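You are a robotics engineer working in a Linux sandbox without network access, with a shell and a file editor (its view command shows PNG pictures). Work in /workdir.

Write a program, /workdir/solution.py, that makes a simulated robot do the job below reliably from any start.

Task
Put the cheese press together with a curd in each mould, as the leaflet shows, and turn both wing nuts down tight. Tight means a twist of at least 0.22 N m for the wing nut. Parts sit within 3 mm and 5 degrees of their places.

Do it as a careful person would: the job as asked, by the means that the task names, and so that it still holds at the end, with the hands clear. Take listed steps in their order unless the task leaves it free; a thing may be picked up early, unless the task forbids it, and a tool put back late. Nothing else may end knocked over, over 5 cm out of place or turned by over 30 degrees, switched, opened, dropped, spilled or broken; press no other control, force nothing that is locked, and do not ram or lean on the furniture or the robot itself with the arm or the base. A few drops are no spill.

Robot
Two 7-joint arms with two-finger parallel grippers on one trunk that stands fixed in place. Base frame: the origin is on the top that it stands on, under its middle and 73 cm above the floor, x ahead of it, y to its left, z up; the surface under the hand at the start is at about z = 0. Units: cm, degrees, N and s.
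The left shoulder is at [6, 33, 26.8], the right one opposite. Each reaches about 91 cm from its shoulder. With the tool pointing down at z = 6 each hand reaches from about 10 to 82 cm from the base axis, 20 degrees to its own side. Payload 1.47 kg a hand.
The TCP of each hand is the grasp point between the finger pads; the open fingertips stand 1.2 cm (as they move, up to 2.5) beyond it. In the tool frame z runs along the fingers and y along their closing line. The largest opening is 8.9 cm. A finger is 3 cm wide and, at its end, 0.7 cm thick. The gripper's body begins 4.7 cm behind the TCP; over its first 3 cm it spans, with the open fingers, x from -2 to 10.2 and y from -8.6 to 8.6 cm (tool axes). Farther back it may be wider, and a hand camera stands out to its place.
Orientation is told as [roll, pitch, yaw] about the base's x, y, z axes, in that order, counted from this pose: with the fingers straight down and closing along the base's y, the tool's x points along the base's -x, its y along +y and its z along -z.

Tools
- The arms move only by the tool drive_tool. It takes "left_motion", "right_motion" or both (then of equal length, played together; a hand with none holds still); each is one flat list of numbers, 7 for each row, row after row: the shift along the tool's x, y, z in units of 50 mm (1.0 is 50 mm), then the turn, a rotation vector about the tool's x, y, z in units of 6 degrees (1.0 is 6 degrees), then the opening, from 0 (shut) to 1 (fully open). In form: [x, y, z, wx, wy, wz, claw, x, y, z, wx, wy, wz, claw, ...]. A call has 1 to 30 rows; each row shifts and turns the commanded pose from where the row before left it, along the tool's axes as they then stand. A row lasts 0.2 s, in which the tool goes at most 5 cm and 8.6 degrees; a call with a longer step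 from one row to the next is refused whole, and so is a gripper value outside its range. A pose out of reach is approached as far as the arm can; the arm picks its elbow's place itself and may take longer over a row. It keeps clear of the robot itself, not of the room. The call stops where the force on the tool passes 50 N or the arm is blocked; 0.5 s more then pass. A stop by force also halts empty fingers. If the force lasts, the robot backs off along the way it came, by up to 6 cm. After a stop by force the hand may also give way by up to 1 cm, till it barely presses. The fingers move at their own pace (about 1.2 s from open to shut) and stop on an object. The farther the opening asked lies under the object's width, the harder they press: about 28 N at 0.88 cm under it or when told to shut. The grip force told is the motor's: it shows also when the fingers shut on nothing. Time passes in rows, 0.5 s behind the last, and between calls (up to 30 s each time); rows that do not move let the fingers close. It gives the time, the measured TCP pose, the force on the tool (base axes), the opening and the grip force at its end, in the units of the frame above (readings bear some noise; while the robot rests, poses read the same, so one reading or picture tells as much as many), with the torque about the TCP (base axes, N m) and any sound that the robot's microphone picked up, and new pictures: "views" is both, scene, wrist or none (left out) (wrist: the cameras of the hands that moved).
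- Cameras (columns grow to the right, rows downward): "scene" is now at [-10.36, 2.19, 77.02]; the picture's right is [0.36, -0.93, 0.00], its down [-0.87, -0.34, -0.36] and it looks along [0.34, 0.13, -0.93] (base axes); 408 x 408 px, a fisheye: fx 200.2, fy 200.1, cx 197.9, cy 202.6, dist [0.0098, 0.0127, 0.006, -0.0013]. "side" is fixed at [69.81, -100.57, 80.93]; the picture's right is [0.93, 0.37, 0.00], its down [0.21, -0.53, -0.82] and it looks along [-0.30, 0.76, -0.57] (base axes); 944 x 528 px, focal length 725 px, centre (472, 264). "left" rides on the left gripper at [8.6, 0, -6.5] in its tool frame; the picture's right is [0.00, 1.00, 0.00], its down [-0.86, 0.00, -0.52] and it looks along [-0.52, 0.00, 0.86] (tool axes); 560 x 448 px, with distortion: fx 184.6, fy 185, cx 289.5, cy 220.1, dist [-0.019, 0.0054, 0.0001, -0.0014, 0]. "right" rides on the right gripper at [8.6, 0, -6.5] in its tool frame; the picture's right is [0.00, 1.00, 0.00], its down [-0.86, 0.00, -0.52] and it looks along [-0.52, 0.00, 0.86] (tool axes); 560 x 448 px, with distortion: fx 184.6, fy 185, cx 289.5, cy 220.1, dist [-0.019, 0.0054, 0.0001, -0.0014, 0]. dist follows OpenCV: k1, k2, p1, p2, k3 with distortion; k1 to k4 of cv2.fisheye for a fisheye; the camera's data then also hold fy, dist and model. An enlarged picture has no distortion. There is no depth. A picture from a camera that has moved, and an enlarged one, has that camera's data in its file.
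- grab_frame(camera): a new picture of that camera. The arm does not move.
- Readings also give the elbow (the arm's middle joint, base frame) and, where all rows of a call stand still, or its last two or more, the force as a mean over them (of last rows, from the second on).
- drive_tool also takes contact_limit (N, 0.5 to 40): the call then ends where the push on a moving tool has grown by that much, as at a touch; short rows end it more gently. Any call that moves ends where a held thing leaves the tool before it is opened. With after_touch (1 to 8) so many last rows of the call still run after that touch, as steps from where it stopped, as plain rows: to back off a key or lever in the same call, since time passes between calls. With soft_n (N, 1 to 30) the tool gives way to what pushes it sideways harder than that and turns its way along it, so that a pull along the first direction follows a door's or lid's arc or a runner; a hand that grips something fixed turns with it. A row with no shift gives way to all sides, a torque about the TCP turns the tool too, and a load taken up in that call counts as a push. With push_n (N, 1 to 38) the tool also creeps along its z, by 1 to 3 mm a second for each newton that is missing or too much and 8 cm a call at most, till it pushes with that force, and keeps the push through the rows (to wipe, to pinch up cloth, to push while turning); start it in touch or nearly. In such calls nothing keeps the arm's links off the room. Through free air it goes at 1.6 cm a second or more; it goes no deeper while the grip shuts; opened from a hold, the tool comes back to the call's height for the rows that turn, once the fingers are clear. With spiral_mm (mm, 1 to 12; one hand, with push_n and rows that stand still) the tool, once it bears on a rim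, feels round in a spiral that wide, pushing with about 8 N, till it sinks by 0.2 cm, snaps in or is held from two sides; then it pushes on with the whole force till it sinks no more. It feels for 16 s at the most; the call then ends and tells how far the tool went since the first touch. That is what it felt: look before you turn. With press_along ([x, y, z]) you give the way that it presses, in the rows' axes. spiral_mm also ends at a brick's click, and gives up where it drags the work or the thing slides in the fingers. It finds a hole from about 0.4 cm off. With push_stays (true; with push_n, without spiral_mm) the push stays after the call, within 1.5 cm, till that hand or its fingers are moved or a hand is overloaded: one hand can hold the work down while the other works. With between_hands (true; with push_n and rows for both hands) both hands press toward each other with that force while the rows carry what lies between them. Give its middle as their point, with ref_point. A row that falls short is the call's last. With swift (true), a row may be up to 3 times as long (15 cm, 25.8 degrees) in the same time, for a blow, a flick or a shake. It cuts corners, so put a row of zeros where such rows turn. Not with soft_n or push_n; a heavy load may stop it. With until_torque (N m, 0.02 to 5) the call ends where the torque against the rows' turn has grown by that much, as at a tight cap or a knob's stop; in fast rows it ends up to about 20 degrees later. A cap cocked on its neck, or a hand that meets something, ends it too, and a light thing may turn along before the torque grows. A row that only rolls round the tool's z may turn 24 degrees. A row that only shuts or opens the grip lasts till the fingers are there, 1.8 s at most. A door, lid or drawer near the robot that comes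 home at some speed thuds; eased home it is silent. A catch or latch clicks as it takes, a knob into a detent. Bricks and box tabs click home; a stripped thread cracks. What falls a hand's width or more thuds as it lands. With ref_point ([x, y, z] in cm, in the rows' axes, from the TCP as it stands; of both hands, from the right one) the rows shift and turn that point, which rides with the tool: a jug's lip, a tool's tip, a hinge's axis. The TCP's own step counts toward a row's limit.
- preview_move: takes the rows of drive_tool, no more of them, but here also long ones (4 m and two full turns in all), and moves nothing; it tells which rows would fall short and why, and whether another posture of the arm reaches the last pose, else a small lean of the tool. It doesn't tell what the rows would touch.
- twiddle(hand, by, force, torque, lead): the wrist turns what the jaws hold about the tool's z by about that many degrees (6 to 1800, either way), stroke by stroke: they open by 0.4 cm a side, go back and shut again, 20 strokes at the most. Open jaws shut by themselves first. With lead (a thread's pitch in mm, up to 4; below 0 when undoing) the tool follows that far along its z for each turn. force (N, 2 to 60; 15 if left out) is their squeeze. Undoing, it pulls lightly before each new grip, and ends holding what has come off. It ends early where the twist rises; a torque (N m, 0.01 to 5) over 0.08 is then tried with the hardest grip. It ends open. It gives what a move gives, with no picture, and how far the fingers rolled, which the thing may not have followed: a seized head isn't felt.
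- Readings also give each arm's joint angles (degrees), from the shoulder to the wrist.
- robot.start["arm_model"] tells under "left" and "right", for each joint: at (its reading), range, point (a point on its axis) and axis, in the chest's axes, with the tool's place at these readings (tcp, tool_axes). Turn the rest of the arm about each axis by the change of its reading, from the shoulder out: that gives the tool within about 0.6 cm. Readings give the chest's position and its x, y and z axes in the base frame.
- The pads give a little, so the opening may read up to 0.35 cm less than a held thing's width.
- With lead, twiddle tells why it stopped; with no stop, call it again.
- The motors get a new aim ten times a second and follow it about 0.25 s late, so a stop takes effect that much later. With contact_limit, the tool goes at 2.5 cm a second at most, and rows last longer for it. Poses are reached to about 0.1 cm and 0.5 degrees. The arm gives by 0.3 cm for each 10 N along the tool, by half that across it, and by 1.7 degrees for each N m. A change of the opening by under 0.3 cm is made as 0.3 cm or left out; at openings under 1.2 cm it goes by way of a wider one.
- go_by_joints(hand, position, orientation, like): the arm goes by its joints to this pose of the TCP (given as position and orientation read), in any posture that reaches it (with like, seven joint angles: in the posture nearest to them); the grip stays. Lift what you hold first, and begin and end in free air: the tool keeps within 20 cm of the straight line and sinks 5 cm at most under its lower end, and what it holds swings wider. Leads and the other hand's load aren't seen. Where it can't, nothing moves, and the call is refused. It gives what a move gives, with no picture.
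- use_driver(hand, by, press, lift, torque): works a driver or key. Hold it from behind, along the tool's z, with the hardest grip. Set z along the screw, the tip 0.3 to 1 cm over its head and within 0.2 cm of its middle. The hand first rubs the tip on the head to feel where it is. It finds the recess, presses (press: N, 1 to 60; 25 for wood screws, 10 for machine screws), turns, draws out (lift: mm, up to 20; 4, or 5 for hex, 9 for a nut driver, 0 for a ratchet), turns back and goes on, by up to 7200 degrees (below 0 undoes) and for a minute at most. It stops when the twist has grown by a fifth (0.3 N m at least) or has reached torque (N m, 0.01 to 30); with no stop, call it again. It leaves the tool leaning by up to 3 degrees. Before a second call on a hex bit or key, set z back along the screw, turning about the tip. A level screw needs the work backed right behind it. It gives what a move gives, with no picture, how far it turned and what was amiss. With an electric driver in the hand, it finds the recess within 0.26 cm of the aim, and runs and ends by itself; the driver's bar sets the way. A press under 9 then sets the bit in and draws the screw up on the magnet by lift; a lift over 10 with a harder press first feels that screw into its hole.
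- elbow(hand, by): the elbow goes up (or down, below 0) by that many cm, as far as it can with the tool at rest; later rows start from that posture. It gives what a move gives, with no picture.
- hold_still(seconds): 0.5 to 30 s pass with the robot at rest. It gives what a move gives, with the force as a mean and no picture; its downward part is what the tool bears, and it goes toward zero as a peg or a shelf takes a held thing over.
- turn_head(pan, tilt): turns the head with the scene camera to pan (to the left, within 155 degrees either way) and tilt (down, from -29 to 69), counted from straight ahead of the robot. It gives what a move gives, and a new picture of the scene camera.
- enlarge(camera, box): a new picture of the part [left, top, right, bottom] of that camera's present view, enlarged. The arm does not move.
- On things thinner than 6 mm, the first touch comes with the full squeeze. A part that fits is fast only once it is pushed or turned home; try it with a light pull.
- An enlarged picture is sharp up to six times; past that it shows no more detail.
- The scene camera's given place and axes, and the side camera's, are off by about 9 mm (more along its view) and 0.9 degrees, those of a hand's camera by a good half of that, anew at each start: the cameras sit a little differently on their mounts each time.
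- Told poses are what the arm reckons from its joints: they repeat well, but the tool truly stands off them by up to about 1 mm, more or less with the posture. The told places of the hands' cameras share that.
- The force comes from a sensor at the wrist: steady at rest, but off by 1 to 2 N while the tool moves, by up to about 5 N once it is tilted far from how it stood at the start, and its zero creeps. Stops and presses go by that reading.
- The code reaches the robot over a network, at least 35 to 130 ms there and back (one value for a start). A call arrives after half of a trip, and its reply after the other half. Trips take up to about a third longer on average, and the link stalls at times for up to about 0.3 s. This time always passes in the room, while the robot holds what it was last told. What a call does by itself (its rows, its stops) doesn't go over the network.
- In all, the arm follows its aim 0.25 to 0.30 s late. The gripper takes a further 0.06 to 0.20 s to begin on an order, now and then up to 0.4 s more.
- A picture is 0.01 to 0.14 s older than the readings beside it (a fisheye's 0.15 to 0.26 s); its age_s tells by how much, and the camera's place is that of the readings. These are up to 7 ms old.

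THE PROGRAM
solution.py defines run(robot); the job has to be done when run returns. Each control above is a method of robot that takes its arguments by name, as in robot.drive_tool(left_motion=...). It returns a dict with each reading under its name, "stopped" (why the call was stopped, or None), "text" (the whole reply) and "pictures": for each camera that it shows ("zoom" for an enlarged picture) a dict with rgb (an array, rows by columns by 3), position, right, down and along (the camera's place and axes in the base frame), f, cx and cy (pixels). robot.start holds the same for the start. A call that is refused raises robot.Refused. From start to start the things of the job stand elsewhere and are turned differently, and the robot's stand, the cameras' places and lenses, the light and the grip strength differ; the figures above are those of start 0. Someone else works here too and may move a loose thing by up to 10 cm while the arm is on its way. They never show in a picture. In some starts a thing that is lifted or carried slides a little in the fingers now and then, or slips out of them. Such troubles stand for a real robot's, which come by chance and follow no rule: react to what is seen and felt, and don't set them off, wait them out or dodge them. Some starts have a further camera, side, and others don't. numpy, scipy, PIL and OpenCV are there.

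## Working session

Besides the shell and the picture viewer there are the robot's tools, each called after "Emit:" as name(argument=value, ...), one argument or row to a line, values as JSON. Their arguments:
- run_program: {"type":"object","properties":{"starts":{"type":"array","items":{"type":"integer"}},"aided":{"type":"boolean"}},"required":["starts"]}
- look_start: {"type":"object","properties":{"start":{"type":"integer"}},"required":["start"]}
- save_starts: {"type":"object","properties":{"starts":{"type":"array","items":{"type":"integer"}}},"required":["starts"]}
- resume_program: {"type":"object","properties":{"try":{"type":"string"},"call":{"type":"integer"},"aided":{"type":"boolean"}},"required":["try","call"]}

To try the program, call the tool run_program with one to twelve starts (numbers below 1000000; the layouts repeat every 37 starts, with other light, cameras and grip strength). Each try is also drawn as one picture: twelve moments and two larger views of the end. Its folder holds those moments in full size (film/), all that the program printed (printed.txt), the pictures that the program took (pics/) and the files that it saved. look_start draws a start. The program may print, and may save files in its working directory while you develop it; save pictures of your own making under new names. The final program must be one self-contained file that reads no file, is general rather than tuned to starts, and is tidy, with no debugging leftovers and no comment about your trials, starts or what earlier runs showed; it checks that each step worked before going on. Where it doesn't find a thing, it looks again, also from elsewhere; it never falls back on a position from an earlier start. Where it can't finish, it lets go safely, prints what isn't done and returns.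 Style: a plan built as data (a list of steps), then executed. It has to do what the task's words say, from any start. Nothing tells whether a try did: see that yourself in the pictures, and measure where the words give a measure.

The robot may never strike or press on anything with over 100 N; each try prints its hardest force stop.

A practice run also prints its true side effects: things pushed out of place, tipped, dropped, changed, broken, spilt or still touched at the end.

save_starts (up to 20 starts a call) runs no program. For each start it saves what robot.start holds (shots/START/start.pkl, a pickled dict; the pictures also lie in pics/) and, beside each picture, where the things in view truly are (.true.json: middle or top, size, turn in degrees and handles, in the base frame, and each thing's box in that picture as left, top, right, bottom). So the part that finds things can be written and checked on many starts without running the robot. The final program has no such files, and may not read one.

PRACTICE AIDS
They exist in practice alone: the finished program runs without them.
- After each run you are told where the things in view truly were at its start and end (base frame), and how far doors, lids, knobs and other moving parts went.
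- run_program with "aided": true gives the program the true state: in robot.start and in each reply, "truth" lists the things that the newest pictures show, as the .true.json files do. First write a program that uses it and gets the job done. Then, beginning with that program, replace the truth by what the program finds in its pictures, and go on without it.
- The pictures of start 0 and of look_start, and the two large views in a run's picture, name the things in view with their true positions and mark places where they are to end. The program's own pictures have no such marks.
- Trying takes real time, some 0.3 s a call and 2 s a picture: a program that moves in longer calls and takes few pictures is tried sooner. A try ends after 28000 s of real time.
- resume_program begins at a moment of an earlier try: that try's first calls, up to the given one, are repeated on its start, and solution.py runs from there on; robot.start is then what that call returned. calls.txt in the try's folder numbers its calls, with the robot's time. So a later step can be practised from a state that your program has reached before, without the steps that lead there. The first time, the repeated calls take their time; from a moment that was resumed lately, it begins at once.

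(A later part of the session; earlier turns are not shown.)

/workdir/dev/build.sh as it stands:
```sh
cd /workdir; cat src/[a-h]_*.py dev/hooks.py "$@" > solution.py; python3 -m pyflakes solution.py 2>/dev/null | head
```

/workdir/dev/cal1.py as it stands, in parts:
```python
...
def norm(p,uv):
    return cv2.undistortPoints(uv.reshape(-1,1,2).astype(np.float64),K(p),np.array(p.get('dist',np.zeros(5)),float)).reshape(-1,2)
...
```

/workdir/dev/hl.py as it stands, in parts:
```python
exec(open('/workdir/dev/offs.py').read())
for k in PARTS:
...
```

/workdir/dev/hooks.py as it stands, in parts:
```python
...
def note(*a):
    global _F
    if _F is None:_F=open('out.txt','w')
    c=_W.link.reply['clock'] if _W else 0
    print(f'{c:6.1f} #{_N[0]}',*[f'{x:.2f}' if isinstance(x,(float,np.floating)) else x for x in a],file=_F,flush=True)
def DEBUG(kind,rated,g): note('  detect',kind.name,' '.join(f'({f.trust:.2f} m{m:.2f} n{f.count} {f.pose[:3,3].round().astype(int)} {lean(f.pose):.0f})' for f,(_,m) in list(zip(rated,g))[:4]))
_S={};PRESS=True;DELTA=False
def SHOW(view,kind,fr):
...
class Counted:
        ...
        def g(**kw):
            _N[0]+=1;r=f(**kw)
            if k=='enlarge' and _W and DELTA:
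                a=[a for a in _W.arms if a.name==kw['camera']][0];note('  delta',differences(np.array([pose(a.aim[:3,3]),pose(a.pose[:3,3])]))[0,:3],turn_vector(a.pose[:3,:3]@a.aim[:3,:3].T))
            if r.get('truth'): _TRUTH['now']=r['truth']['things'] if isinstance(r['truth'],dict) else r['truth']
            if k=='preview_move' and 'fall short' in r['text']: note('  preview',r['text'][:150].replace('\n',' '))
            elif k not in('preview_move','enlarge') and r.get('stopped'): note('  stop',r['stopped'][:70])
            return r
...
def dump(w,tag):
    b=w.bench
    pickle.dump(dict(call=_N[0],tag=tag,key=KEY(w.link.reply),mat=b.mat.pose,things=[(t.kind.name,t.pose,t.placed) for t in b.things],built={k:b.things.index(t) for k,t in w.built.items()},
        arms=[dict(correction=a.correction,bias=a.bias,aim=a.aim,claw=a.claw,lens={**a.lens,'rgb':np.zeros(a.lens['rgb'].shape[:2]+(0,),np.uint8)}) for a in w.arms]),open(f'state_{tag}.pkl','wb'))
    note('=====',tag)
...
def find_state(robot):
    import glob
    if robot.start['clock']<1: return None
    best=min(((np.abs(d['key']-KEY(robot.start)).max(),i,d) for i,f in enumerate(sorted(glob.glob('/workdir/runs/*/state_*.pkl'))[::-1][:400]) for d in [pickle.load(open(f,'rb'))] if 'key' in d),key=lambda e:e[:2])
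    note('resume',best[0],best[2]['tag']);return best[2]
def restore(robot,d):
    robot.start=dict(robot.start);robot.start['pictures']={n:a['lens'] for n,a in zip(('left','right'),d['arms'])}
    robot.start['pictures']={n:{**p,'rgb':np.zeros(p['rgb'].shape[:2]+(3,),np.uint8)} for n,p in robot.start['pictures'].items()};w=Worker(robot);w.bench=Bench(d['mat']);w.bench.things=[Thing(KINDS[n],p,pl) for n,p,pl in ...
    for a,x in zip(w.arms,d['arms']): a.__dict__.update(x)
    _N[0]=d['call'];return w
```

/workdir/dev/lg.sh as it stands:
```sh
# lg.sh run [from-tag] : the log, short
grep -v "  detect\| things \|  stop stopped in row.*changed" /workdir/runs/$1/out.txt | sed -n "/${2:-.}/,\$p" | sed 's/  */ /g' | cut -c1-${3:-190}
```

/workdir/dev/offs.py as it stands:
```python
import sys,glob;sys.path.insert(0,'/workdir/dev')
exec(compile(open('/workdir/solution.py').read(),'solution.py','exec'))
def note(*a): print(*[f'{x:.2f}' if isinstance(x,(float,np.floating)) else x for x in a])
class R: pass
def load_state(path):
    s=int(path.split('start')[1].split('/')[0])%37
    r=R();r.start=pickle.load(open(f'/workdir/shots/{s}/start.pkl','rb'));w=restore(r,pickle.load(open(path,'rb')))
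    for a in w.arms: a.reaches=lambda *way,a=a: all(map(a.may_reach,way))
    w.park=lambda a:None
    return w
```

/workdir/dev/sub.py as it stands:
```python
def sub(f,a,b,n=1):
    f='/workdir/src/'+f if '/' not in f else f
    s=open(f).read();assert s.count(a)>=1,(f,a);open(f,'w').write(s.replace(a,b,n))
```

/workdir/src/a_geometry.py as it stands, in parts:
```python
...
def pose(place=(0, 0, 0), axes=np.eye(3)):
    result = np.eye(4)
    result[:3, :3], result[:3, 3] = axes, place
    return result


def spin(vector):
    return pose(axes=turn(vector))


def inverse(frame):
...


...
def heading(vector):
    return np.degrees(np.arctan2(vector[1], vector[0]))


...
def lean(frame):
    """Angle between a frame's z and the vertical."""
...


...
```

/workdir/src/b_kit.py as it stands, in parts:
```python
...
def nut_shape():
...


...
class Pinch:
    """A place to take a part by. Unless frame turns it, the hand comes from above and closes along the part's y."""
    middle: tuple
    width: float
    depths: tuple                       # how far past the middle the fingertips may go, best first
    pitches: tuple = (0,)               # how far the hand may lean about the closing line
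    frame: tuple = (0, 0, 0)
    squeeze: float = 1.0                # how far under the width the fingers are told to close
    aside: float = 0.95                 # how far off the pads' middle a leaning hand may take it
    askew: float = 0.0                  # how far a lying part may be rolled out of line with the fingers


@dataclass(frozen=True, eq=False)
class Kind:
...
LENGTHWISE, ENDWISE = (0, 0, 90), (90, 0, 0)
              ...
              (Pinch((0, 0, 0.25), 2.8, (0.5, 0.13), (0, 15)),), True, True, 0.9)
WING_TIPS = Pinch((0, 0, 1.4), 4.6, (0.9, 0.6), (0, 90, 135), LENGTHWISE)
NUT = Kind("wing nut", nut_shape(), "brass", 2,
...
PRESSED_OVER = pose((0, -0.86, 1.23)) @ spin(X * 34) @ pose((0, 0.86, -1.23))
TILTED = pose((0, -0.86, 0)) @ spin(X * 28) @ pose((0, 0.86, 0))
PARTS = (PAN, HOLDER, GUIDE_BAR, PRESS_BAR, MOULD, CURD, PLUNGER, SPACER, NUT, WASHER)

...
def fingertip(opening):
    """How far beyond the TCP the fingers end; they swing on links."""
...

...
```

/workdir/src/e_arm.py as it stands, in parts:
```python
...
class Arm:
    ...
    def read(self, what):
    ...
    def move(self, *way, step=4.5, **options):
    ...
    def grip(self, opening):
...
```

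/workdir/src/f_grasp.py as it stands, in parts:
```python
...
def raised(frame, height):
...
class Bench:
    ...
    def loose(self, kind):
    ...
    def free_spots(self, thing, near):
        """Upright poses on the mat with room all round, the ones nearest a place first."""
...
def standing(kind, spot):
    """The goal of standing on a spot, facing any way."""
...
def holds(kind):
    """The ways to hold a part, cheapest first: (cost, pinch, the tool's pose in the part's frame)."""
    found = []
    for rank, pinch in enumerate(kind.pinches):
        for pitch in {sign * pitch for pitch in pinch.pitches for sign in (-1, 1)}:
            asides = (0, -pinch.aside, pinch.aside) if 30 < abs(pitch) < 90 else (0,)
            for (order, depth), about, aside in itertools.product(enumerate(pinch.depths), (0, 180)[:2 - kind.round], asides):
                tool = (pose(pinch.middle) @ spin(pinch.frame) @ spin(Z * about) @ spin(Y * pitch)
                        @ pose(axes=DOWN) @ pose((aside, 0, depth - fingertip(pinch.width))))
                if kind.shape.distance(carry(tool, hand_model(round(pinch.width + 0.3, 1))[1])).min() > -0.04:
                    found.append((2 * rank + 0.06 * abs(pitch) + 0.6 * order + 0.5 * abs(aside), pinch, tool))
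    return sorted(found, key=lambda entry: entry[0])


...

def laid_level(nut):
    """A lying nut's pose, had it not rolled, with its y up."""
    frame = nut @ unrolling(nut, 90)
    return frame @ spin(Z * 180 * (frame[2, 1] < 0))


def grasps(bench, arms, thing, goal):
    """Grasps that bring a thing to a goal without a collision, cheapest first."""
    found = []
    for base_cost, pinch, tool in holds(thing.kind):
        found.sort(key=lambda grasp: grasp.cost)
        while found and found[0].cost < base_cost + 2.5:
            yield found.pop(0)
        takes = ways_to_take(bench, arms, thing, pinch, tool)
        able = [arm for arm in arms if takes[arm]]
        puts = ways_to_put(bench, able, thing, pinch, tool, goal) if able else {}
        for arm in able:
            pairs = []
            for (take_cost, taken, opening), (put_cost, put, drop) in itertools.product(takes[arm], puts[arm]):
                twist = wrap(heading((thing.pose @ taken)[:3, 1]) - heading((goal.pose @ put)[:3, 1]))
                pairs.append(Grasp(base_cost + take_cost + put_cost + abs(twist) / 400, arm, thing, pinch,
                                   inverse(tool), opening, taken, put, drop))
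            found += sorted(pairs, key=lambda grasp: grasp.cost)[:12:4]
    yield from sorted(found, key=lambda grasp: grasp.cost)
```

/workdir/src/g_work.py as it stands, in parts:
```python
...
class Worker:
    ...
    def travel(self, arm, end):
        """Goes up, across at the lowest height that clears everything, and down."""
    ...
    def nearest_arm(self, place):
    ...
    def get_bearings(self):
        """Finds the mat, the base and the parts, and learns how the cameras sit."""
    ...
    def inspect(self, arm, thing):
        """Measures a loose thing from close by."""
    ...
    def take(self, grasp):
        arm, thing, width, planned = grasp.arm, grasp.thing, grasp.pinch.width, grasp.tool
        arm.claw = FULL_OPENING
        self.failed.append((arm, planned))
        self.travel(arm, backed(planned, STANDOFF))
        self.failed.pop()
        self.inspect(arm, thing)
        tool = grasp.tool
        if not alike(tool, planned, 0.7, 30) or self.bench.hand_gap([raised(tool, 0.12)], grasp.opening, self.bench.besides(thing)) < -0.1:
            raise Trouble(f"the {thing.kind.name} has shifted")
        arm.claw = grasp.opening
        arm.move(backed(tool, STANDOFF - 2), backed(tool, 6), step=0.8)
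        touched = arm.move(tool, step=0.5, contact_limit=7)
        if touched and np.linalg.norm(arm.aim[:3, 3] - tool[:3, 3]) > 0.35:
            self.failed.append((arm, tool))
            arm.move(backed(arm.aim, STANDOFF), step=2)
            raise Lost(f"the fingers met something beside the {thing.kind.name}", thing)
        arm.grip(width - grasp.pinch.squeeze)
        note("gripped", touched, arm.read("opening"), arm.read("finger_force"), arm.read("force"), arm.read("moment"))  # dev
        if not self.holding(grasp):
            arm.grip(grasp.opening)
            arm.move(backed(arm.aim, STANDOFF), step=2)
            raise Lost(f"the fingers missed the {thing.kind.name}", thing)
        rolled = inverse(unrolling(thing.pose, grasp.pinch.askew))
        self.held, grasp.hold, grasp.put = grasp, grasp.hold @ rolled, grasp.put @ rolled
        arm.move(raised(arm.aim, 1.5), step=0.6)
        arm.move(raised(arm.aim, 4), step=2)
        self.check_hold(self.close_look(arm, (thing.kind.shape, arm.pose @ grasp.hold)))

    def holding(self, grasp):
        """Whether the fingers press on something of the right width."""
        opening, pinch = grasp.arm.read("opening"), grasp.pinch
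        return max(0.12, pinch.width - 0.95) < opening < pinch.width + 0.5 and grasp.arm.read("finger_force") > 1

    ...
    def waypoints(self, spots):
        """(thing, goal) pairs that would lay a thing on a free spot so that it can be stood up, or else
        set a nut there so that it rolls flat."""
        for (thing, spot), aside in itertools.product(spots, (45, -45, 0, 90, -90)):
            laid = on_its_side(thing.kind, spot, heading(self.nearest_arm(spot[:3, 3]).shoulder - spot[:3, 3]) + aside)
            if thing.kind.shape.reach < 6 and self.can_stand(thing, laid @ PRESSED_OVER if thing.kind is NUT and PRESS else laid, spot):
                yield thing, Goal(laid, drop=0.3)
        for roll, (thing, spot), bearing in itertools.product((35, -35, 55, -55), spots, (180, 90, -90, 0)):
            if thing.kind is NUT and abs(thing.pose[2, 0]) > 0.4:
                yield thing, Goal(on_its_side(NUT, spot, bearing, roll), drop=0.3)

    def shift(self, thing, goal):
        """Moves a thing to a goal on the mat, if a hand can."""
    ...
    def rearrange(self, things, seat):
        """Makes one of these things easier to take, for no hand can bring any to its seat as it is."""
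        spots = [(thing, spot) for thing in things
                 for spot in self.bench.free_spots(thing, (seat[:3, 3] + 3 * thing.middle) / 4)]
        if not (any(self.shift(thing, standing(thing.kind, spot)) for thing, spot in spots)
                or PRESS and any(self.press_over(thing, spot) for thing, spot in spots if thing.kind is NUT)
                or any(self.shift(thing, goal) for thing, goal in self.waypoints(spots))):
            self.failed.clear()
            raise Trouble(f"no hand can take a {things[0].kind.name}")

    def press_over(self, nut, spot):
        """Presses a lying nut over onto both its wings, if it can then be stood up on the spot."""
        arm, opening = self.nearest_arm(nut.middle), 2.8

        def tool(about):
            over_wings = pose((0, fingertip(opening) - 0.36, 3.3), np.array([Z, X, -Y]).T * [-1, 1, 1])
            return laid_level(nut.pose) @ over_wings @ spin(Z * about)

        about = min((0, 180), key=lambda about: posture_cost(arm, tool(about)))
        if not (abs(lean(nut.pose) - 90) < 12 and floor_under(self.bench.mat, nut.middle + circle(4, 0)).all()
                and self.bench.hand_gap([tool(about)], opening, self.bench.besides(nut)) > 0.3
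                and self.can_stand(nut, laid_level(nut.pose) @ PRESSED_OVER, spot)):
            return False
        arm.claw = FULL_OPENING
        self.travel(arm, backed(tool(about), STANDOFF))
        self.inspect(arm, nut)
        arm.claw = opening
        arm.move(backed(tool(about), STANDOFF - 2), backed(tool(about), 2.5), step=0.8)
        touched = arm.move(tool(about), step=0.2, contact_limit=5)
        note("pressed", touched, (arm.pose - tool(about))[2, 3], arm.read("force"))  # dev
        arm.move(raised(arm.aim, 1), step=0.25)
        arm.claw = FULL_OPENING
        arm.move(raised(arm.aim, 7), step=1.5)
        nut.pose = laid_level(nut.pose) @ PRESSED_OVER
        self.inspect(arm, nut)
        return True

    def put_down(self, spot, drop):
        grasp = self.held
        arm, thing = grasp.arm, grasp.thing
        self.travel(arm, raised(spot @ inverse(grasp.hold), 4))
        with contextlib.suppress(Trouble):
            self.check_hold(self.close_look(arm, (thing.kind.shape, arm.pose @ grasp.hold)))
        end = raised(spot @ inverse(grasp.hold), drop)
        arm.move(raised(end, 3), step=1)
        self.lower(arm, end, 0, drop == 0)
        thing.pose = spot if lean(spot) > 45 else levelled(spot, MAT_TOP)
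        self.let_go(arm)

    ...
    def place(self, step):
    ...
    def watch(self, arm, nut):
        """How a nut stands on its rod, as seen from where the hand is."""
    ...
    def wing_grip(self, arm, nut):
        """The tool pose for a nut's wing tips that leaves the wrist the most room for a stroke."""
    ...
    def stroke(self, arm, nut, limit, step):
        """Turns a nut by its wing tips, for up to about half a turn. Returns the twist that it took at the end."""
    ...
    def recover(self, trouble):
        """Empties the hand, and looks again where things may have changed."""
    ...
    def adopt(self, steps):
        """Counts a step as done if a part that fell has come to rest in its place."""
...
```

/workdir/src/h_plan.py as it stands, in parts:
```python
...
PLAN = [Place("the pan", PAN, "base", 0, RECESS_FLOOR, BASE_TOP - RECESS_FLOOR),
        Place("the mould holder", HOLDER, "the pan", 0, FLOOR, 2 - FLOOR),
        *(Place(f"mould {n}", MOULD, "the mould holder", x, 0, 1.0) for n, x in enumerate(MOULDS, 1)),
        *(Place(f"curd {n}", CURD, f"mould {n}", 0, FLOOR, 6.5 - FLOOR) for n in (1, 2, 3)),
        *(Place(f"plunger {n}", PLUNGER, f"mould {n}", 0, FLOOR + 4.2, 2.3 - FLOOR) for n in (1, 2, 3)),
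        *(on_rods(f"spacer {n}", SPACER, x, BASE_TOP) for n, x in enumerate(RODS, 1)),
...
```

```bash
cd /workdir && cat src/c_fit.py src/d_find.py
```

```text
# ---------------------------------------------------------------- pictures

class View:
    """An undistorted picture, its camera, and the things known to stand in the way."""

    def __init__(self, picture, correction, side):
        left, _, right = np.linalg.svd(np.array([picture[k] for k in ("right", "down", "along")]).T)
        self.told = pose(picture["position"], left @ right)
        self.rgb, self.side = picture["rgb"], side
        self.focal, self.centre = picture["f"], np.array([picture["cx"], picture["cy"]]) - 0.5
        self.tone = cv2.GaussianBlur(np.sqrt(self.rgb.astype(np.float32) + 8), (0, 0), 0.7)
        self.tool, self.hand, self.shares = self.told @ inverse(CAMERA), [], None
        self.correct(correction)

    def correct(self, correction):
        self.frame = self.told @ correction
        self.eye = self.frame[:3, 3]

    def project(self, points):
        local = (points - self.eye) @ self.frame[:3, :3]
        depth = np.maximum(local[..., 2], 1e-3)
        return local[..., :2] / depth[..., None] * self.focal + self.centre, depth

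    def inside(self, pixels, margin=2):
        return ((pixels >= margin) & (pixels <= np.array(self.rgb.shape[1::-1]) - 1 - margin)).all(-1)

    def open_to(self, points, obstacles):
        """Which points are in the picture and hidden by none of the (shape, pose, growth) obstacles."""
        free = self.inside(self.project(points)[0])
        for shape, frame, grow in [*self.hand, *obstacles]:
            to_middle = carry(frame, shape.middle) - self.eye
            rays = unit(points - self.eye)
            near = free & (np.linalg.norm(np.cross(rays, to_middle), axis=1) < shape.reach + 0.5)
            if near.any():
                back = inverse(frame)
                free[near] = ~shape.hides(carry(back, points[near]), carry(back, self.eye), grow)
        return free

    def edges_across(self, pixels, normals, reach):
        """The three strongest edges within reach pixels of each point: offsets and strengths."""
        step = max(0.7, reach / 14)
        offsets = np.arange(-np.ceil(reach / step) - 2, np.ceil(reach / step) + 3) * step
        line = pixels[:, None] + offsets[:, None] * normals[:, None]
        along = (normals[:, ::-1] * [1, -1])[:, None] * max(1.2, step)
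        profile = sum(cv2.remap(self.tone, (line + k * along).astype(np.float32), None, cv2.INTER_LINEAR,
                                borderMode=cv2.BORDER_REPLICATE) for k in (-1, 0, 1)) / 3
        slope = np.linalg.norm(profile[:, 2:] - profile[:, :-2], axis=2)
        before, peak, after = slope[:, :-2], slope[:, 1:-1], slope[:, 2:]
        strength = np.where((peak > before) & (peak >= after), peak, 0)
        place = offsets[2:-2] + step * (after - before) / np.maximum(2 * (2 * peak - before - after), 1e-6)
        best = np.argsort(-strength, axis=1)[:, :3]
        return np.take_along_axis(place, best, 1), np.take_along_axis(strength, best, 1)


def match_edges(shape, frame, views, obstacles, reach):
    """For each visible edge point: it, the direction across its edge, the size of a pixel there, its say
    (less where edges crowd in the picture), and the distances to the picture's edges nearby with their strengths."""
    found = []
    for view in views:
        points = carry(frame, shape.outline(carry(inverse(frame), view.eye)))
        seen = view.open_to(points, [(shape, frame, -0.03), *obstacles])
        if seen.sum() < 4:
            continue
        points, tangents = points[seen], shape.tangents[seen] @ frame[:3, :3].T
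        pixels, depth = view.project(points)
        normals = unit(view.project(points + 0.01 * tangents)[0] - pixels)[:, ::-1] * [1, -1]
        size = depth / view.focal
        across = np.c_[normals, -((pixels - view.centre) * normals).sum(1) / view.focal] @ view.frame[:3, :3].T
        offsets, strengths = view.edges_across(pixels, normals, max(2.5, reach / np.median(size)))
        apart = cdist(pixels, pixels, "sqeuclidean") * (size[:, None] / (0.4 * shape.step)) ** 2
        say = 1.1 / np.exp(-0.5 * np.minimum(apart, 30, dtype=np.float32)).sum(1)
        found.append((points, across, size, say, offsets * size[:, None], strengths))
    return [np.concatenate(column) for column in zip(*found)]


@dataclass
class Fit:
    pose: np.ndarray
    support: float          # the share of the visible edges that were found
    count: int              # the number of visible edge points
    colour: float = 1.0     # the share of the visible surface that has the right colour

    @property
    def trust(self):
        return self.support * self.colour * min(1, self.count / 30)

    @property
    def close_trust(self):
        """The same from close by, where the hand's shadow dulls the colours."""
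        return self.support * self.colour ** 0.4 * min(1, self.count / 20)


def fit_edges(shape, frame, views, obstacles=(), play=(2, 2, 2, 20, 20, 20), axes=np.eye(3), reach=0.6):
    """Moves a shape until its edges lie on those of the pictures.

    play is how far it is expected to shift (cm) and turn (degrees) along and about axes.
    """
    start, basis = frame, np.kron(np.eye(2), axes)
    stiffness = basis @ np.diag(1 / np.r_[play[:3], np.radians(play[3:])] ** 2) @ basis.T
    support, count = 0.0, 0
    for width in [w for w in (2, 1.2, 0.8, 0.6, 0.4, 0.3) if w <= reach] + [0.2, 0.12]:
        matches = match_edges(shape, frame, views, obstacles, width)
        if not matches:
            return Fit(start, 0.0, 0)
        points, across, size, say, offsets, strengths = matches
        middle = carry(frame, shape.middle)
        slopes = np.c_[across, np.cross(points - middle, across)]
        gone = np.r_[middle - carry(start, shape.middle), np.radians(turn_vector(frame[:3, :3] @ start[:3, :3].T))]
        trust = strengths ** 2 / (strengths ** 2 + 0.35 ** 2)
        step = np.zeros(6)
        for spread in np.linspace(0.6, 0.3, 6) * width:
            misses = offsets - (slopes @ step)[:, None]
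            weights = trust * np.sqrt(strengths) * np.exp(-0.5 * (misses / np.hypot(spread, 0.5 * size)[:, None]) ** 2)
            weights = weights * (say / (weights.sum(1) + 0.3) / (0.06 ** 2 + (1.5 * size) ** 2))[:, None]
            step = np.linalg.solve(slopes.T * weights.sum(1) @ slopes + stiffness,
                                   slopes.T @ (weights * offsets).sum(1) - stiffness @ gone)
        frame = pose(middle + step[:3], turn(np.degrees(step[3:]))) @ pose(-middle) @ frame
        close = np.abs(offsets - (slopes @ step)[:, None]) < np.hypot(0.05, 0.8 * size)[:, None]
        support, count = np.average((trust * close).max(1), weights=say), round(say.sum())
    return Fit(frame, support, count)


def calibrate(views):
    """How a hand's camera truly sits on its mount, from the features that its pictures share."""
    sift, matcher = cv2.SIFT_create(900, contrastThreshold=0.008, enable_precise_upscale=True), cv2.BFMatcher()
    features = []
    for view in views:
        keys, descriptors = sift.detectAndCompute(cv2.cvtColor(view.rgb, cv2.COLOR_RGB2GRAY), None)
        rays = np.c_[(np.array([key.pt for key in keys]) - view.centre) / view.focal, np.ones(len(keys))]
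        above_hand = rays[:, 1] < 0.16
        features.append((unit(rays[above_hand]), descriptors[above_hand]))
    pairs = [(i, j, features[i][0][best.queryIdx], features[j][0][best.trainIdx])
             for i, j in itertools.combinations(range(len(views)), 2)
             for best, second in matcher.knnMatch(features[i][1], features[j][1], k=2)
             if best.distance < 0.75 * second.distance]
    if len(pairs) < 40:
        return np.eye(4)
    first, second, first_rays, second_rays = map(np.array, zip(*pairs))
    told = np.array([view.told for view in views])

    def misses(values, kept, spread):
        frames = told @ pose(values[:3], turn(values[3:]))
        baseline = frames[second, :3, 3] - frames[first, :3, 3]
        ray_a = np.einsum("nij,nj->ni", frames[first, :3, :3], first_rays)
        ray_b = np.einsum("nij,nj->ni", frames[second, :3, :3], second_rays)
        plane_a, plane_b = np.cross(baseline, ray_a), np.cross(baseline, ray_b)
        pixels = (plane_a * ray_b).sum(1) / np.sqrt((plane_a ** 2 + plane_b ** 2).sum(1)) * views[0].focal
        return np.r_[pixels[kept] / spread, values / 0.6]

    values, everything = np.zeros(6), np.ones(len(pairs), bool)
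    for limit in (10, 4, 2, 1.2):
        kept = np.abs(misses(values, everything, 1)[:-6]) < limit
        values = least_squares(misses, values, args=(kept, limit / 4), loss="cauchy").x
    return pose(values[:3], turn(values[3:]))


# ---------------------------------------------------------------- finding things

# Colours as seen beside the mat's green: log red/green, log blue/green and log brightness, with their spreads.
COLOURS = {"green": ((0, 0, 0), (0.08, 0.06, 0.4)),
           "table": ((0.57, -0.15, 0.28), (0.05, 0.07, 0.25)),
           "brown": ((0.63, -0.15, 0.08), (0.05, 0.07, 0.25)),
           "dark": ((0.58, -0.06, -0.3), (0.08, 0.07, 0.3)),
           "pale": ((0.47, -0.13, 0.55), (0.05, 0.06, 0.35)),
           "cream": ((0.36, 0.04, 0.75), (0.05, 0.05, 0.35)),
           "grey": ((0.33, 0.14, 0.6), (0.05, 0.05, 0.5)),
           "blue": ((0.1, 0.35, 0), (0.14, 0.11, 0.6)),
           "red": ((1.15, 0.03, -0.4), (0.27, 0.15, 0.5)),
           "brass": ((0.58, -0.7, 0.1), (0.13, 0.27, 0.7))}


@dataclass(eq=False)
class Thing:
    kind: Kind
    pose: np.ndarray
    placed: bool = False

    @property
    def middle(self):
        return carry(self.pose, self.kind.shape.middle)

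    def distance(self, points):
        return self.kind.shape.distance(carry(inverse(self.pose), points))


def as_obstacles(things):
    return [(thing.kind.shape, thing.pose, 0.08) for thing in things]


def is_green(rgb):
    red, green, blue = np.moveaxis(rgb.astype(np.float32), -1, 0)
    return (green > 1.18 * red + 2) & (green > 1.02 * blue)


def colour_shares(view):
    """For each colour, how surely each pixel has it; and under "edge", how surely an edge runs there."""
    if view.shares is None:
        rgb = cv2.GaussianBlur(view.rgb, (0, 0), 0.8).astype(np.float32)
        green = is_green(rgb)
        mat = np.median(rgb[green], axis=0) if green.mean() > 0.01 else rgb.mean() * np.array([0.5, 0.72, 0.6])
        logs = np.log((rgb + 4) / (mat + 4))
        features = np.stack([logs[..., 0] - logs[..., 1], logs[..., 2] - logs[..., 1], logs[..., 1]], -1)
        odds = {name: (1 + (((features - np.float32(mean)) / np.float32(spread)) ** 2).sum(-1) / 4) ** -3.5
                for name, (mean, spread) in COLOURS.items()}
        best = np.max(list(odds.values()), axis=0) + 1e-3
        view.shares = {name: (odds[name] / best).astype(np.float16) for name in odds}
        slope = sum(cv2.Sobel(view.tone, cv2.CV_32F, *way) ** 2 for way in ((1, 0), (0, 1))).sum(-1)
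        view.shares["edge"] = cv2.GaussianBlur(slope / (slope + 25), (0, 0), 1.0).astype(np.float16)
    return view.shares


def find_mat(views):
    """The pose of the mat, roughly, or None if the pictures do not show all of it."""
    grid = np.stack(np.meshgrid(np.arange(0, 85, 0.5), np.arange(-100, 100, 0.5), MAT_TOP, indexing="ij"), -1)[:, :, 0]
    green = np.any([is_green(cv2.remap(cv2.GaussianBlur(view.rgb, (0, 0), 1), np.float32(view.project(grid)[0]),
                                       None, cv2.INTER_LINEAR)) for view in views], axis=0)
    green = ndimage.binary_opening(green)
    labels, count = ndimage.label(ndimage.binary_dilation(green, iterations=8))
    if count == 0:
        return None
    green &= labels == 1 + np.argmax(ndimage.sum(green, labels, range(1, count + 1)))
    middle, sides, angle = cv2.minAreaRect(np.float32(grid[green][:, :2]))
    if np.abs(np.sort(sides)[::-1] / 2 - MAT_HALF).max() > 3:
        return None
    return pose((*middle, 0), turn(Z * ((angle + 90 * (sides[1] > sides[0])) % 180)))


def floor_under(mat, points):
    return MAT_TOP * (np.abs(carry(inverse(mat.pose), points)[..., :2]) < MAT_HALF).all(-1)


class Hull:
    """A box of space that tells, for each colour, how well all pictures agree on that colour at each place."""

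    CELL = 0.4

    def __init__(self, views, low, high, colours, things=()):
        self.low = np.asarray(low, float)
        axes = [np.arange(a, b, self.CELL, dtype=np.float32) for a, b in zip(low, high)]
        self.places = np.stack(np.meshgrid(*axes, indexing="ij"), -1)
        flat = self.places.reshape(len(axes[0]), -1, 3)
        colours = {*colours, "edge"}
        sums = {colour: np.zeros(flat.shape[:2], np.float32) for colour in colours}
        counts = np.full(flat.shape[:2], 0.7, np.float32)
        for view in views:
            pixels = np.float32(view.project(flat)[0])
            clear = np.ones(view.rgb.shape[:2], np.float32)
            for shape, frame, _ in [*view.hand, *as_obstacles(things)]:
                for solid in shape.solids:
                    outline = np.clip(view.project(carry(frame, solid.corners))[0], -3000, 3000)
                    cv2.fillConvexPoly(clear, cv2.convexHull(np.int32(outline)), 0.15 * (frame is not view.tool))
            counts += cv2.remap(clear, pixels, None, cv2.INTER_NEAREST)
            for colour in colours:
                evidence = clear * np.log1p(8 * np.float32(colour_shares(view)[colour])) / np.log(9)
                sums[colour] += cv2.remap(np.float32(evidence), pixels, None, cv2.INTER_LINEAR)
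        self.volumes = {colour: np.pad((sums[colour] / counts).reshape(self.places.shape[:3])[1:-1, 1:-1, :-1] ** 2,
                                       ((1, 1), (1, 1), (0, 1))) for colour in colours}
        for thing in things:
            self.carve(thing)

    def cells(self, points):
        return tuple(np.clip(np.rint((points[..., k] - self.low[k]) / self.CELL).astype(int), 0, size - 1)
                     for k, size in enumerate(self.places.shape[:3]))

    def carve(self, thing, colours=None):
        """Forgets what a thing accounts for."""
        corners = carry(thing.pose, thing.kind.shape.corners)
        low, high = self.cells(corners.min(0) - 0.6), self.cells(corners.max(0) + 0.6)
        region = tuple(slice(a, b + 1) for a, b in zip(low, high))
        taken = thing.distance(self.places[region]) < 0.5
        for colour in self.volumes.keys() - {"edge"} if colours is None else colours:
            self.volumes[colour][region][taken] = 0

    def guesses(self, kind, mat, random):
        """Poses in which a part would fill its colour well: bred from many ways for it to stand or lie."""
        volume, shape = self.volumes[kind.colour], kind.shape
        inner, outer, rim = (points - shape.middle for points in shape.probes)
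        edges = self.volumes["edge"] * ndimage.maximum_filter(volume, 3)
        radii = np.sqrt((inner ** 2).sum(1).mean() - (inner ** 2).mean(0)) + 0.3

        def spread(points, places, axes):
            return places[:, None] + points @ axes.transpose(0, 2, 1)

        def settle(places, axes, share):
            low = spread(rim, places, axes)
            height = (low[..., 2] - floor_under(mat, low)).min(1)
            return places - np.outer(height * ((random.random(len(places)) < share) | (height < 0)), Z)

        def merit(places, axes):
            return (volume[self.cells(spread(inner, places, axes))].mean(1)
                    - 0.8 * volume[self.cells(spread(outer, places, axes))].mean(1)
                    + 2 * edges[self.cells(spread(rim, places, axes))].mean(1))

        count = 5000
        weights = np.maximum(volume - ndimage.uniform_filter(volume, (25, 25, 1)), 0) ** 3 * ndimage.maximum_filter(edges, 5)
        weights = weights.ravel().astype(float) + 1e-15
        seeds = self.places.reshape(-1, 3)[random.choice(len(weights), count, p=weights / weights.sum())]
        axes = (turn(np.outer(random.uniform(0, 360, count), Z))
                @ turn(np.outer(random.choice([0, 0, 0, 0, 20, -20, 90, 90, 110, 180], count), X)))
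        places = settle(seeds - np.einsum("nij,nj->ni", axes, random.choice(inner, count)), axes, 0.7)
        merits = merit(places, axes)
        for step in (1.5, 1.2, 1.0, 0.8, 0.6, 0.5, 0.4, 0.3, 0.25, 0.2):
            order = np.argsort(-merits)
            niches = np.c_[np.floor(places[order] / 4), np.rint(axes[order, :, 2])]
            best = order[np.sort(np.unique(niches, axis=0, return_index=True)[1])[:round(10 + 40 * step)]]
            parents = np.repeat(best, 30)
            sway = random.normal(0, step, (len(parents), 3)) * (random.random((len(parents), 3)) < 0.4)
            new_axes = axes[parents] @ turn(np.degrees(sway / radii))
            new_places = settle(places[parents] + random.normal(0, step, (len(parents), 3)) * [0.7, 0.7, 0.4], new_axes, 0.5)
            places, axes = np.r_[places[best], new_places], np.r_[axes[best], new_axes]
            merits = np.r_[merits[best], merit(new_places, new_axes)]
        chosen = []
        for k in np.argsort(-merits)[:400]:
            if merits[k] > max(0.06, 0.6 * merits.max()) and all(
                    np.linalg.norm(places[k] - places[j]) > 2 or abs(axes[k, :, 2] @ axes[j, :, 2] - 1) > 0.15 for j in chosen):
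                chosen.append(k)
        return [(pose(places[k], axes[k]) @ pose(-shape.middle), merits[k]) for k in chosen[:6]]


def colour_match(kind, frame, views, obstacles):
    """The share of a part's visible surface that has its colour, if it stands so."""
    points, shares = carry(frame, kind.shape.probes[0]), [[0.5]]
    for view in views:
        columns, rows = np.rint(view.project(points[view.open_to(points, obstacles)])[0]).astype(int).T
        shares.append(np.sqrt(np.float32(colour_shares(view)[kind.colour][rows, columns])))
    return float(np.concatenate(shares).mean())


def tidy(kind, frame, mat):
    """A measured pose made exact: right way up if the part has no top, upright and resting if it nearly is."""
    middle = pose(kind.shape.middle)
    if kind.flips and lean(frame) > 90:
        frame = frame @ middle @ spin(X * 180) @ inverse(middle)
    if lean(frame) < 4 and abs(frame[2, 0]) * kind.shape.reach < 0.25:
        frame = pose(carry(frame, kind.shape.middle), turn(swing(frame[:3, 2], Z)) @ frame[:3, :3]) @ inverse(middle)
    rim = carry(frame, np.r_[kind.shape.corners, kind.shape.probes[2]])
    height = (rim[:, 2] - floor_under(mat, rim)).min()
    return pose(-Z * height * (abs(height) < 0.35)) @ frame


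def best_views(views, point):
    """The nearest pictures of a point, all by one hand: the two arms differ by a millimetre or two."""
    showing = sorted((view for view in views if view.inside(view.project(point)[0], 10)),
                     key=lambda view: np.linalg.norm(view.eye - point))
    by_hand = [[view for view in showing if view.side == side][:6] for side in (-1, 1)]
    return max(by_hand, key=lambda group: sum(1 / np.linalg.norm(view.eye - point) ** 2 for view in group))


def examine(kind, guess, views, others, **options):
    """Fits a part to the pictures near a guess, and checks its colour."""
    views = best_views(views, carry(guess, kind.shape.middle)) if len(views) > 1 else views
    obstacles = as_obstacles(others)
    fit = fit_edges(kind.shape, guess, views, obstacles, **options)
    return replace(fit, colour=colour_match(kind, fit.pose, views, obstacles))


def detect(kind, count, hull, views, mat, known):
    """Up to count more things of a kind, besides the known ones."""
    random, found = np.random.default_rng(len(known)), []
    for _ in range(count + 3):
        guesses = hull.guesses(kind, mat, random)
        rated = [examine(kind, guess, views, known + found, reach=0.8) for guess, _ in guesses]
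        DEBUG(kind, rated, guesses)  # dev
        before = len(found)
        for fit in sorted(rated, key=lambda fit: (0.3 - fit.trust) * fit.count):
            thing = Thing(kind, tidy(kind, fit.pose, mat))
            body = carry(thing.pose, kind.shape.probes[0])
            if (len(found) < count and fit.trust > 0.52
                    and all(np.mean(other.distance(body) < 0) < 0.1 for other in known + found)):
                found.append(thing)
                hull.carve(thing)
        if len(found) == count or not guesses:
            break
        if len(found) == before:
            hull.carve(Thing(kind, guesses[0][0]), [kind.colour])
    return found
```

```bash
cd /workdir && mkdir -p dev/old && cp src/g_work.py dev/old/g_work_press.py && cp src/b_kit.py dev/old/b_kit_press.py
python3 - <<'E'
exec(open('dev/sub.py').read())
import re
sub('b_kit.py','''    askew: float = 0.0                  # how far a lying part may be rolled out of line with the fingers
''','''    askew: float = 0.0                  # how far a lying part may be rolled out of line with the fingers
    scoops: bool = False                # the fingertips have to close right on the surface
''')
s=open('src/b_kit.py').read()
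a=s.index('WING_TIPS = ');b=s.index('PARTS = (')
s=s[:a]+'''WING_TIPS = Pinch((0, 0, 1.4), 4.6, (0.9, 0.6), (0, 135), LENGTHWISE)
NUT = Kind("wing nut", nut_shape(), "brass", 2,
           (WING_TIPS, Pinch((0, 0, 1.4), 4.6, (0.72, 0.55), (90,), LENGTHWISE, aside=0.6, askew=21, scoops=True),
            Pinch((0, 0, 1.14), 2.28, (0.72, 0.55), (0,), ENDWISE, askew=21),
            Pinch((1.75, 0, 1.4), 0.3, (0.7,), (33, 45, 57, 90))))
# Let go at this tilt on the rim of its hub, a nut rocks upright.
TILTED = pose((0, -0.86, 0)) @ spin(X * 30) @ pose((0, 0.86, 0))
'''+s[b:]
open('src/b_kit.py','w').write(s)
sub('f_grasp.py','if 30 < abs(pitch) < 90 else','if 30 < abs(pitch) <= 90 else')
s=open('src/f_grasp.py').read()
a=s.index('def laid_level');b=s.index('def grasps(')
open('src/f_grasp.py','w').write(s[:a]+s[b:])
s=open('src/g_work.py').read()
a=s.index('    def press_over');b=s.index('    def put_down(')
s=s[:a]+s[b:]
s=s.replace('''                or PRESS and any(self.press_over(thing, spot) for thing, spot in spots if thing.kind is NUT)
''','').replace('laid @ PRESSED_OVER if thing.kind is NUT and PRESS else laid','laid')
open('src/g_work.py','w').write(s)
sub('g_work.py','''        arm.grip(width - grasp.pinch.squeeze)
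''','''        if grasp.pinch.scoops:
            self.feel_for_surface(grasp)
        arm.grip(width - grasp.pinch.squeeze)
''')
sub('g_work.py','''    def holding(self, grasp):
''','''    def feel_for_surface(self, grasp):
        """Sets the open hand so that its fingertips, which reach out as they close, will end on the surface."""
        arm, tool = grasp.arm, grasp.tool
        reach = fingertip(grasp.pinch.width) - fingertip(grasp.opening)
        touched = arm.move(raised(tool, -reach - 0.5), step=0.1, contact_limit=2.5)
        note("surface", touched, (arm.pose - tool)[2, 3] + reach, arm.read("force"))  # dev
        arm.move(raised(arm.aim, reach) if touched else tool)
        grasp.hold = inverse(arm.aim) @ tool @ grasp.hold

    def holding(self, grasp):
''')
E
cat > dev/r6.py <<'E'
def run(robot):
    global _W,DELTA
    robot=Counted(robot)
    _W=w=Worker(robot)
    try:
        w.get_bearings();dump(w,'00');DELTA=True
        seat=w.seat(PLAN[0]);stood=0;bad=0
        for k in range(14):
            try:
                nuts=w.bench.loose(NUT);up=[n for n in nuts if lean(n.pose)<20];ly=[n for n in nuts if n not in up]
                if ly:
                    note('== rearrange',[(round(lean(n.pose)),float(round(n.pose[2,0],2))) for n in ly]);w.rearrange(ly,seat)
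                    for n in ly:
                        if lean(n.pose)<20 and n in w.bench.things:
                            w.inspect(min(w.arms,key=lambda a:np.linalg.norm(a.aim[:3,3]-n.middle)),n);stood+=1;note('== STOOD')
                    if stood>=4: break
                else:
                    note('== lay',any(w.shift(t,g) for t,g in w.waypoints([(t,s) for t in up for s in w.bench.free_spots(t,t.middle)])))
            except Trouble as t:
                note('== TROUBLE',t);dump(w,f't{k}');w.recover(t);bad+=1
                if bad>4: break
    except Exception: note('==',traceback.format_exc()[-700:])
    note('real',time.time()-_T0)
E
sed -i 's/;PRESS=True//' dev/hooks.py; bash dev/build.sh dev/r6.py
cat > /tmp/t.py <<'E'
exec(open('/workdir/dev/offs.py').read())
for s in (1,2,3,7,10,13):
    w=load_state(f'/workdir/runs/024_start{s}/state_00.pkl')
    seat=w.seat(PLAN[0])
    for n in w.bench.loose(NUT):
        t=time.time()
        sp=w.bench.free_spots(n,(seat[:3,3]+3*n.middle)/4)
        gs=[next(grasps(w.bench,w.arms,n,standing(NUT,p)),None) for p in sp]
        print(s,n.middle,round(lean(n.pose)),round(heading(n.pose[:3,2])),[g and (g.arm.name,round(g.cost,1),NUT.pinches.index(g.pinch),g.hold[:3,3].round(2).tolist(),round(g.drop,2)) for g in gs],round(time.time()-t,1))
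E
python3 /tmp/t.py
```

```text
1 [ 49.74 -26.82   1.87] 89 -101 [] 0.4
1 [ 45.72 -33.71   1.86] 90 121 [('right', np.float64(16.0), 1, [-1.4, 0.0, 1.6], np.float64(0.15))] 0.9
2 [ 49.87 -17.11   1.87] 90 -160 [] 0.2
2 [ 47.04 -32.58   1.89] 89 9 [] 0.2
3 [ 48.82 -31.17   2.14] 0 -157 [] 0.2
3 [ 48.53 -17.62   1.86] 91 -124 [] 0.2
7 [ 48.14 -41.16   1.88] 89 135 [] 0.2
7 [ 46.5  -58.68   1.86] 91 -172 [] 0.2
10 [ 51.19 -29.57   1.86] 91 -153 [] 0.2
10 [ 47.44 -37.69   1.92] 87 31 [] 0.3
13 [ 43.86 -25.53   1.86] 90 -177 [] 0.2
13 [ 48.21 -31.96   0.95] 136 -20 [] 0.2
```

```bash
cd /workdir; bash dev/lg.sh 023_start0 . 170 | head -n 60; for r in 014_start27 014_start8; do grep -a "=====\|TROUBLE" runs/$r/out.txt | tail -n 4; done
```

```text
 0.0 #0 resume 0.10 17
 618.7 #412 grasp right wing nut 8.77 [42.85 5.88 3.61 56.37 9.2 93.39] [ 34.83 17.15 3.59 -22.68 22.58 27.98] [-0.08 0. 3.1 ] 6.40 0.30
 625.8 #415 refit wing nut [-0.2 0. -0.09 0.12 -0.03 15.53] 0.91 0.97 97
 632.9 #418 gripped False 4.49 24.6 [-1. 0.4 -0.9] [ 0.18 -0.06 -0.16]
 635.3 #421 hold 0 0 0 [-0.21 0.04 -0.05 0.08 0.09 -0.43] 0.95 0.96 74 4.49 24.1
 639.0 #424 hold 0 0 0 [-0.04 -0.01 0.04 0.04 0.03 -0.36] 0.94 0.96 74 4.49 23.9
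 642.2 #426 lower False 0.07 [-0.7 0.1 -0.1] [-0.04 0. 0.03]
 645.8 #430 grasp right wing nut 1.61 [33.33 15.78 3.82 -0. 0. 45.46] [ 59.19 59.99 21.17 0. -0. -60.02] [0. 0. 2.82] 6.40 0.00
 649.6 #433 refit base [ 0.04 -0.01 -0. 0. 0. 0.01] 0.94 0.57 14
 653.6 #436 refit wing nut [ 0.19 -0.43 0.02 -0. -0. 2.11] 0.90 0.97 102
 660.3 #439 gripped False 4.56 23.8 [-1.1 0.3 -0.2] [-0.04 -0.11 -0.02]
 662.6 #442 hold 0 0 0 [ 0.05 0.03 0.01 -0.03 -1.19 0.12] 0.95 0.98 97 4.56 23.6
 666.8 #445 hold 0 0 0 [ 0.01 -0. -0.01 0.04 -0.2 -0.11] 0.92 0.99 97 4.56 23.6
 666.8 #445 refit base [ 0. -0.01 0. 0. 0. 0.01] 0.92 0.50 7
 670.6 #447 lower True 1.17 [-0.9 -0.3 0.9] [-0.01 -0.1 -0.01]
 670.6 #448 stop stopped in row 2 (right hand): it sank and bears again, or is held fro
 677.5 #448 spiral [ 0.35 0.03 -1.16] stopped in row 2 (right hand): it sank and bears again, or is held from two sides; the commanded pose is now the measured one
 678.5 #449 lower False 0.01 [-1.6 -1.9 4.6] [-0.02 -0.05 -0.01]
 682.5 #453 refit wing nut [ 0.01 -0.06 0.01 -0. -0. 0.26] 0.88 0.99 101
 682.5 #453 refit wing nut [ 0.02 -0.13 0.15 -0.15 -0.2 0.22] 0.90 0.99 101
 682.5 #453 truth [35.63 18.21 19.49] []
 682.5 #453 ===== 18
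 682.5 #454 grasp right wing nut 4.54 [41.06 -7.66 3.67 -0.65 -1.71 76.97] [ 36.22 4.86 3.63 0. 0. -45. ] [ 0. -1.14 1.77] 4.08 0.00
 687.7 #457 refit wing nut [ 0.41 -0.11 0.67 -6.91 -15.15 16.79] 0.30 0.42 75
 687.7 #457 TROUBLE the wing nut is no longer where it was
 701.2 #471 grasp right wing nut 6.14 [ 41.53 -10.06 3.33 21.35 0.04 74.65] [ 38.21 4.62 3.63 0. 0. -45. ] [ 0. -1.14 1.77] 4.08 0.00
 709.7 #474 refit wing nut [ 0.08 -0.08 0.03 -1.32 -0.36 -1.19] 0.91 0.98 75
 716.2 #477 gripped False 2.27 26.6 [-0.8 -0.2 -0.1] [ 0.05 -0.11 -0.06]
 718.6 #480 hold 0 0 0 [-0.03 0.04 -0.05 -0.18 0.12 0.04] 0.96 0.97 53 2.27 27.3
 722.4 #483 hold 0 0 0 [ 0.02 -0. -0.02 -0.19 0.08 0.01] 0.95 0.99 53 2.27 26.6
 726.5 #485 lower True 0.12 [-0.8 0.2 0.8] [ 0.02 -0.07 -0.01]
 730.1 #489 grasp right wing nut 8.02 [ 37.16 2.97 3.6 44.18 -37.58 46.64] [ 35.98 13.79 3.65 -27.75 15.94 46.34] [-0.08 0. 3.17] 6.40 0.30
 734.3 #492 refit wing nut [-0.02 0.03 -0.19 0.88 -0.56 -4.09] 0.90 0.94 98
 741.5 #495 gripped False 4.45 23.4 [-0.1 -0.6 3. ] [ 0.15 -0.11 -0.1 ]
 741.5 #496 stop stopped in row 3 (right hand): the held thing left the tool; the comma
 742.4 #496 TROUBLE the right hand did not get there: stopped in row 3 (right hand): the held thing left the tool; the commanded pose is now the measured one
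 758.4 #510 recheck spacer True 0.84 0.99 66
 758.4 #510 recheck washer True 0.94 0.99 79
 758.4 #510 TROUBLE no hand can take a wing nut
 766.1 #511 TROUBLE no hand can take a wing nut
 771.8 #512 TROUBLE no hand can take a wing nut
 777.5 #513 TROUBLE no hand can take a wing nut
 783.1 #514 TROUBLE no hand can take a wing nut
 795.3 #520 refit wing nut [-0.01 0.06 0.03 0. -0. 0.21] 0.91 0.99 103
 796.9 #522 refit wing nut [-0.01 0.02 -0.05 0. 0. -0.01] 0.89 0.99 103
 803.8 #527 stroke False 0.01 26.84 -90.03 [-0.7 5.9 2.4] [0.08 0.01 0.03] 4.56
 805.4 #529 refit wing nut [-0.2 -0.09 -0.07 -0. 0. 0.22] 0.95 0.96 105
 805.4 #529 nut [35.55 18.2 18.32] [35.34 18.21 18.26] 116.58
 807.9 #531 refit wing nut [ 0.13 0.15 -0.02 -0. -0. -0.24] 0.91 0.99 105
 816.0 #536 stroke False 0.04 90.35 -90.76 [3.8 4.4 0.8] [ 0.09 -0.03 0.04] 4.56
 817.6 #538 refit wing nut [ 0.02 0.1 -0.04 0. 0.01 -0.66] 0.96 0.98 99
 817.6 #538 nut [35.52 18.28 18.24] [35.36 18.16 18.19] -178.73
 820.0 #540 refit wing nut [-0.07 -0.17 -0.02 0. 0. 0.29] 0.88 0.99 96
 827.9 #545 stroke False 0.03 89.09 -90.83 [5.7 6.9 2.1] [ 0.1 -0.01 0.02] 4.56
 829.5 #547 refit wing nut [-0.08 -0.07 -0.04 -0. -0. -0.37] 0.96 0.97 99
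 829.5 #547 nut [35.5 18.28 18.17] [35.33 18.19 18.13] 179.67
 831.9 #549 refit wing nut [ 0.12 0.16 -0.01 -0. 0. 0.36] 0.90 0.99 96
 839.0 #554 stroke False 0.02 89.87 -90.40 [5. 3.8 1.8] [0.05 0.02 0.04] 4.56
 840.4 #556 refit wing nut [ 0.04 0.09 -0.05 0. 0. -0.39] 0.96 0.96 99
 840.4 #556 nut [35.51 18.29 18.12] [35.34 18.18 18.07] -179.81
 311.7 #202 ===== 04
 338.6 #221 ===== 05
 355.0 #228 TROUBLE the right hand did not get there: stopped in row 1 (right hand): the held thing left the tool; the commanded pose is now the measured one
 371.3 #238 TROUBLE the fingers missed the curd
 596.9 #383 ===== 11
 641.1 #406 ===== 12
 654.6 #413 TROUBLE the fingers met something beside the spacer
 679.1 #431 TROUBLE the spacer is no longer where it was
```

```bash
cd /workdir && cat > dev/r7.py <<'E'
def run(robot):
    global _W
    robot=Counted(robot);d=find_state(robot)
    _W=w=restore(robot,d) if d else Worker(robot)
    try:
        if not d: w.get_bearings();dump(w,'00')
        bad=0
        while bad<8:
            w.adopt(PLAN)
            todo=[(i,s) for i,s in enumerate(PLAN,1) if s.name not in w.built]
            if not todo: break
            i,s=todo[0]
            try:
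                w.place(s);dump(w,f'{i:02d}')
            except Trouble as t:
                bad+=1;note('TROUBLE',t);dump(w,f't{bad}');w.recover(t)
        for n in (1,2):
            nut=w.built[f'wing nut {n}'];arm=w.nearest_arm(nut.middle);arm.claw=5.8
            w.travel(arm,raised(w.wing_grip(arm,nut),3));nut.pose=w.watch(arm,nut);arm.move(w.wing_grip(arm,nut),step=1)
            for k in range(14):
                w.stroke(arm,nut,0.1,20)
                if nut.pose[2,3]<17.75: break
            arm.move(raised(arm.aim,5),step=2);dump(w,f's{n}')
    except Exception: note(traceback.format_exc()[-700:])
    note('real',time.time()-_T0)
E
bash dev/build.sh dev/r7.py && python3 -c "import solution"
```

```text
(no output)
```

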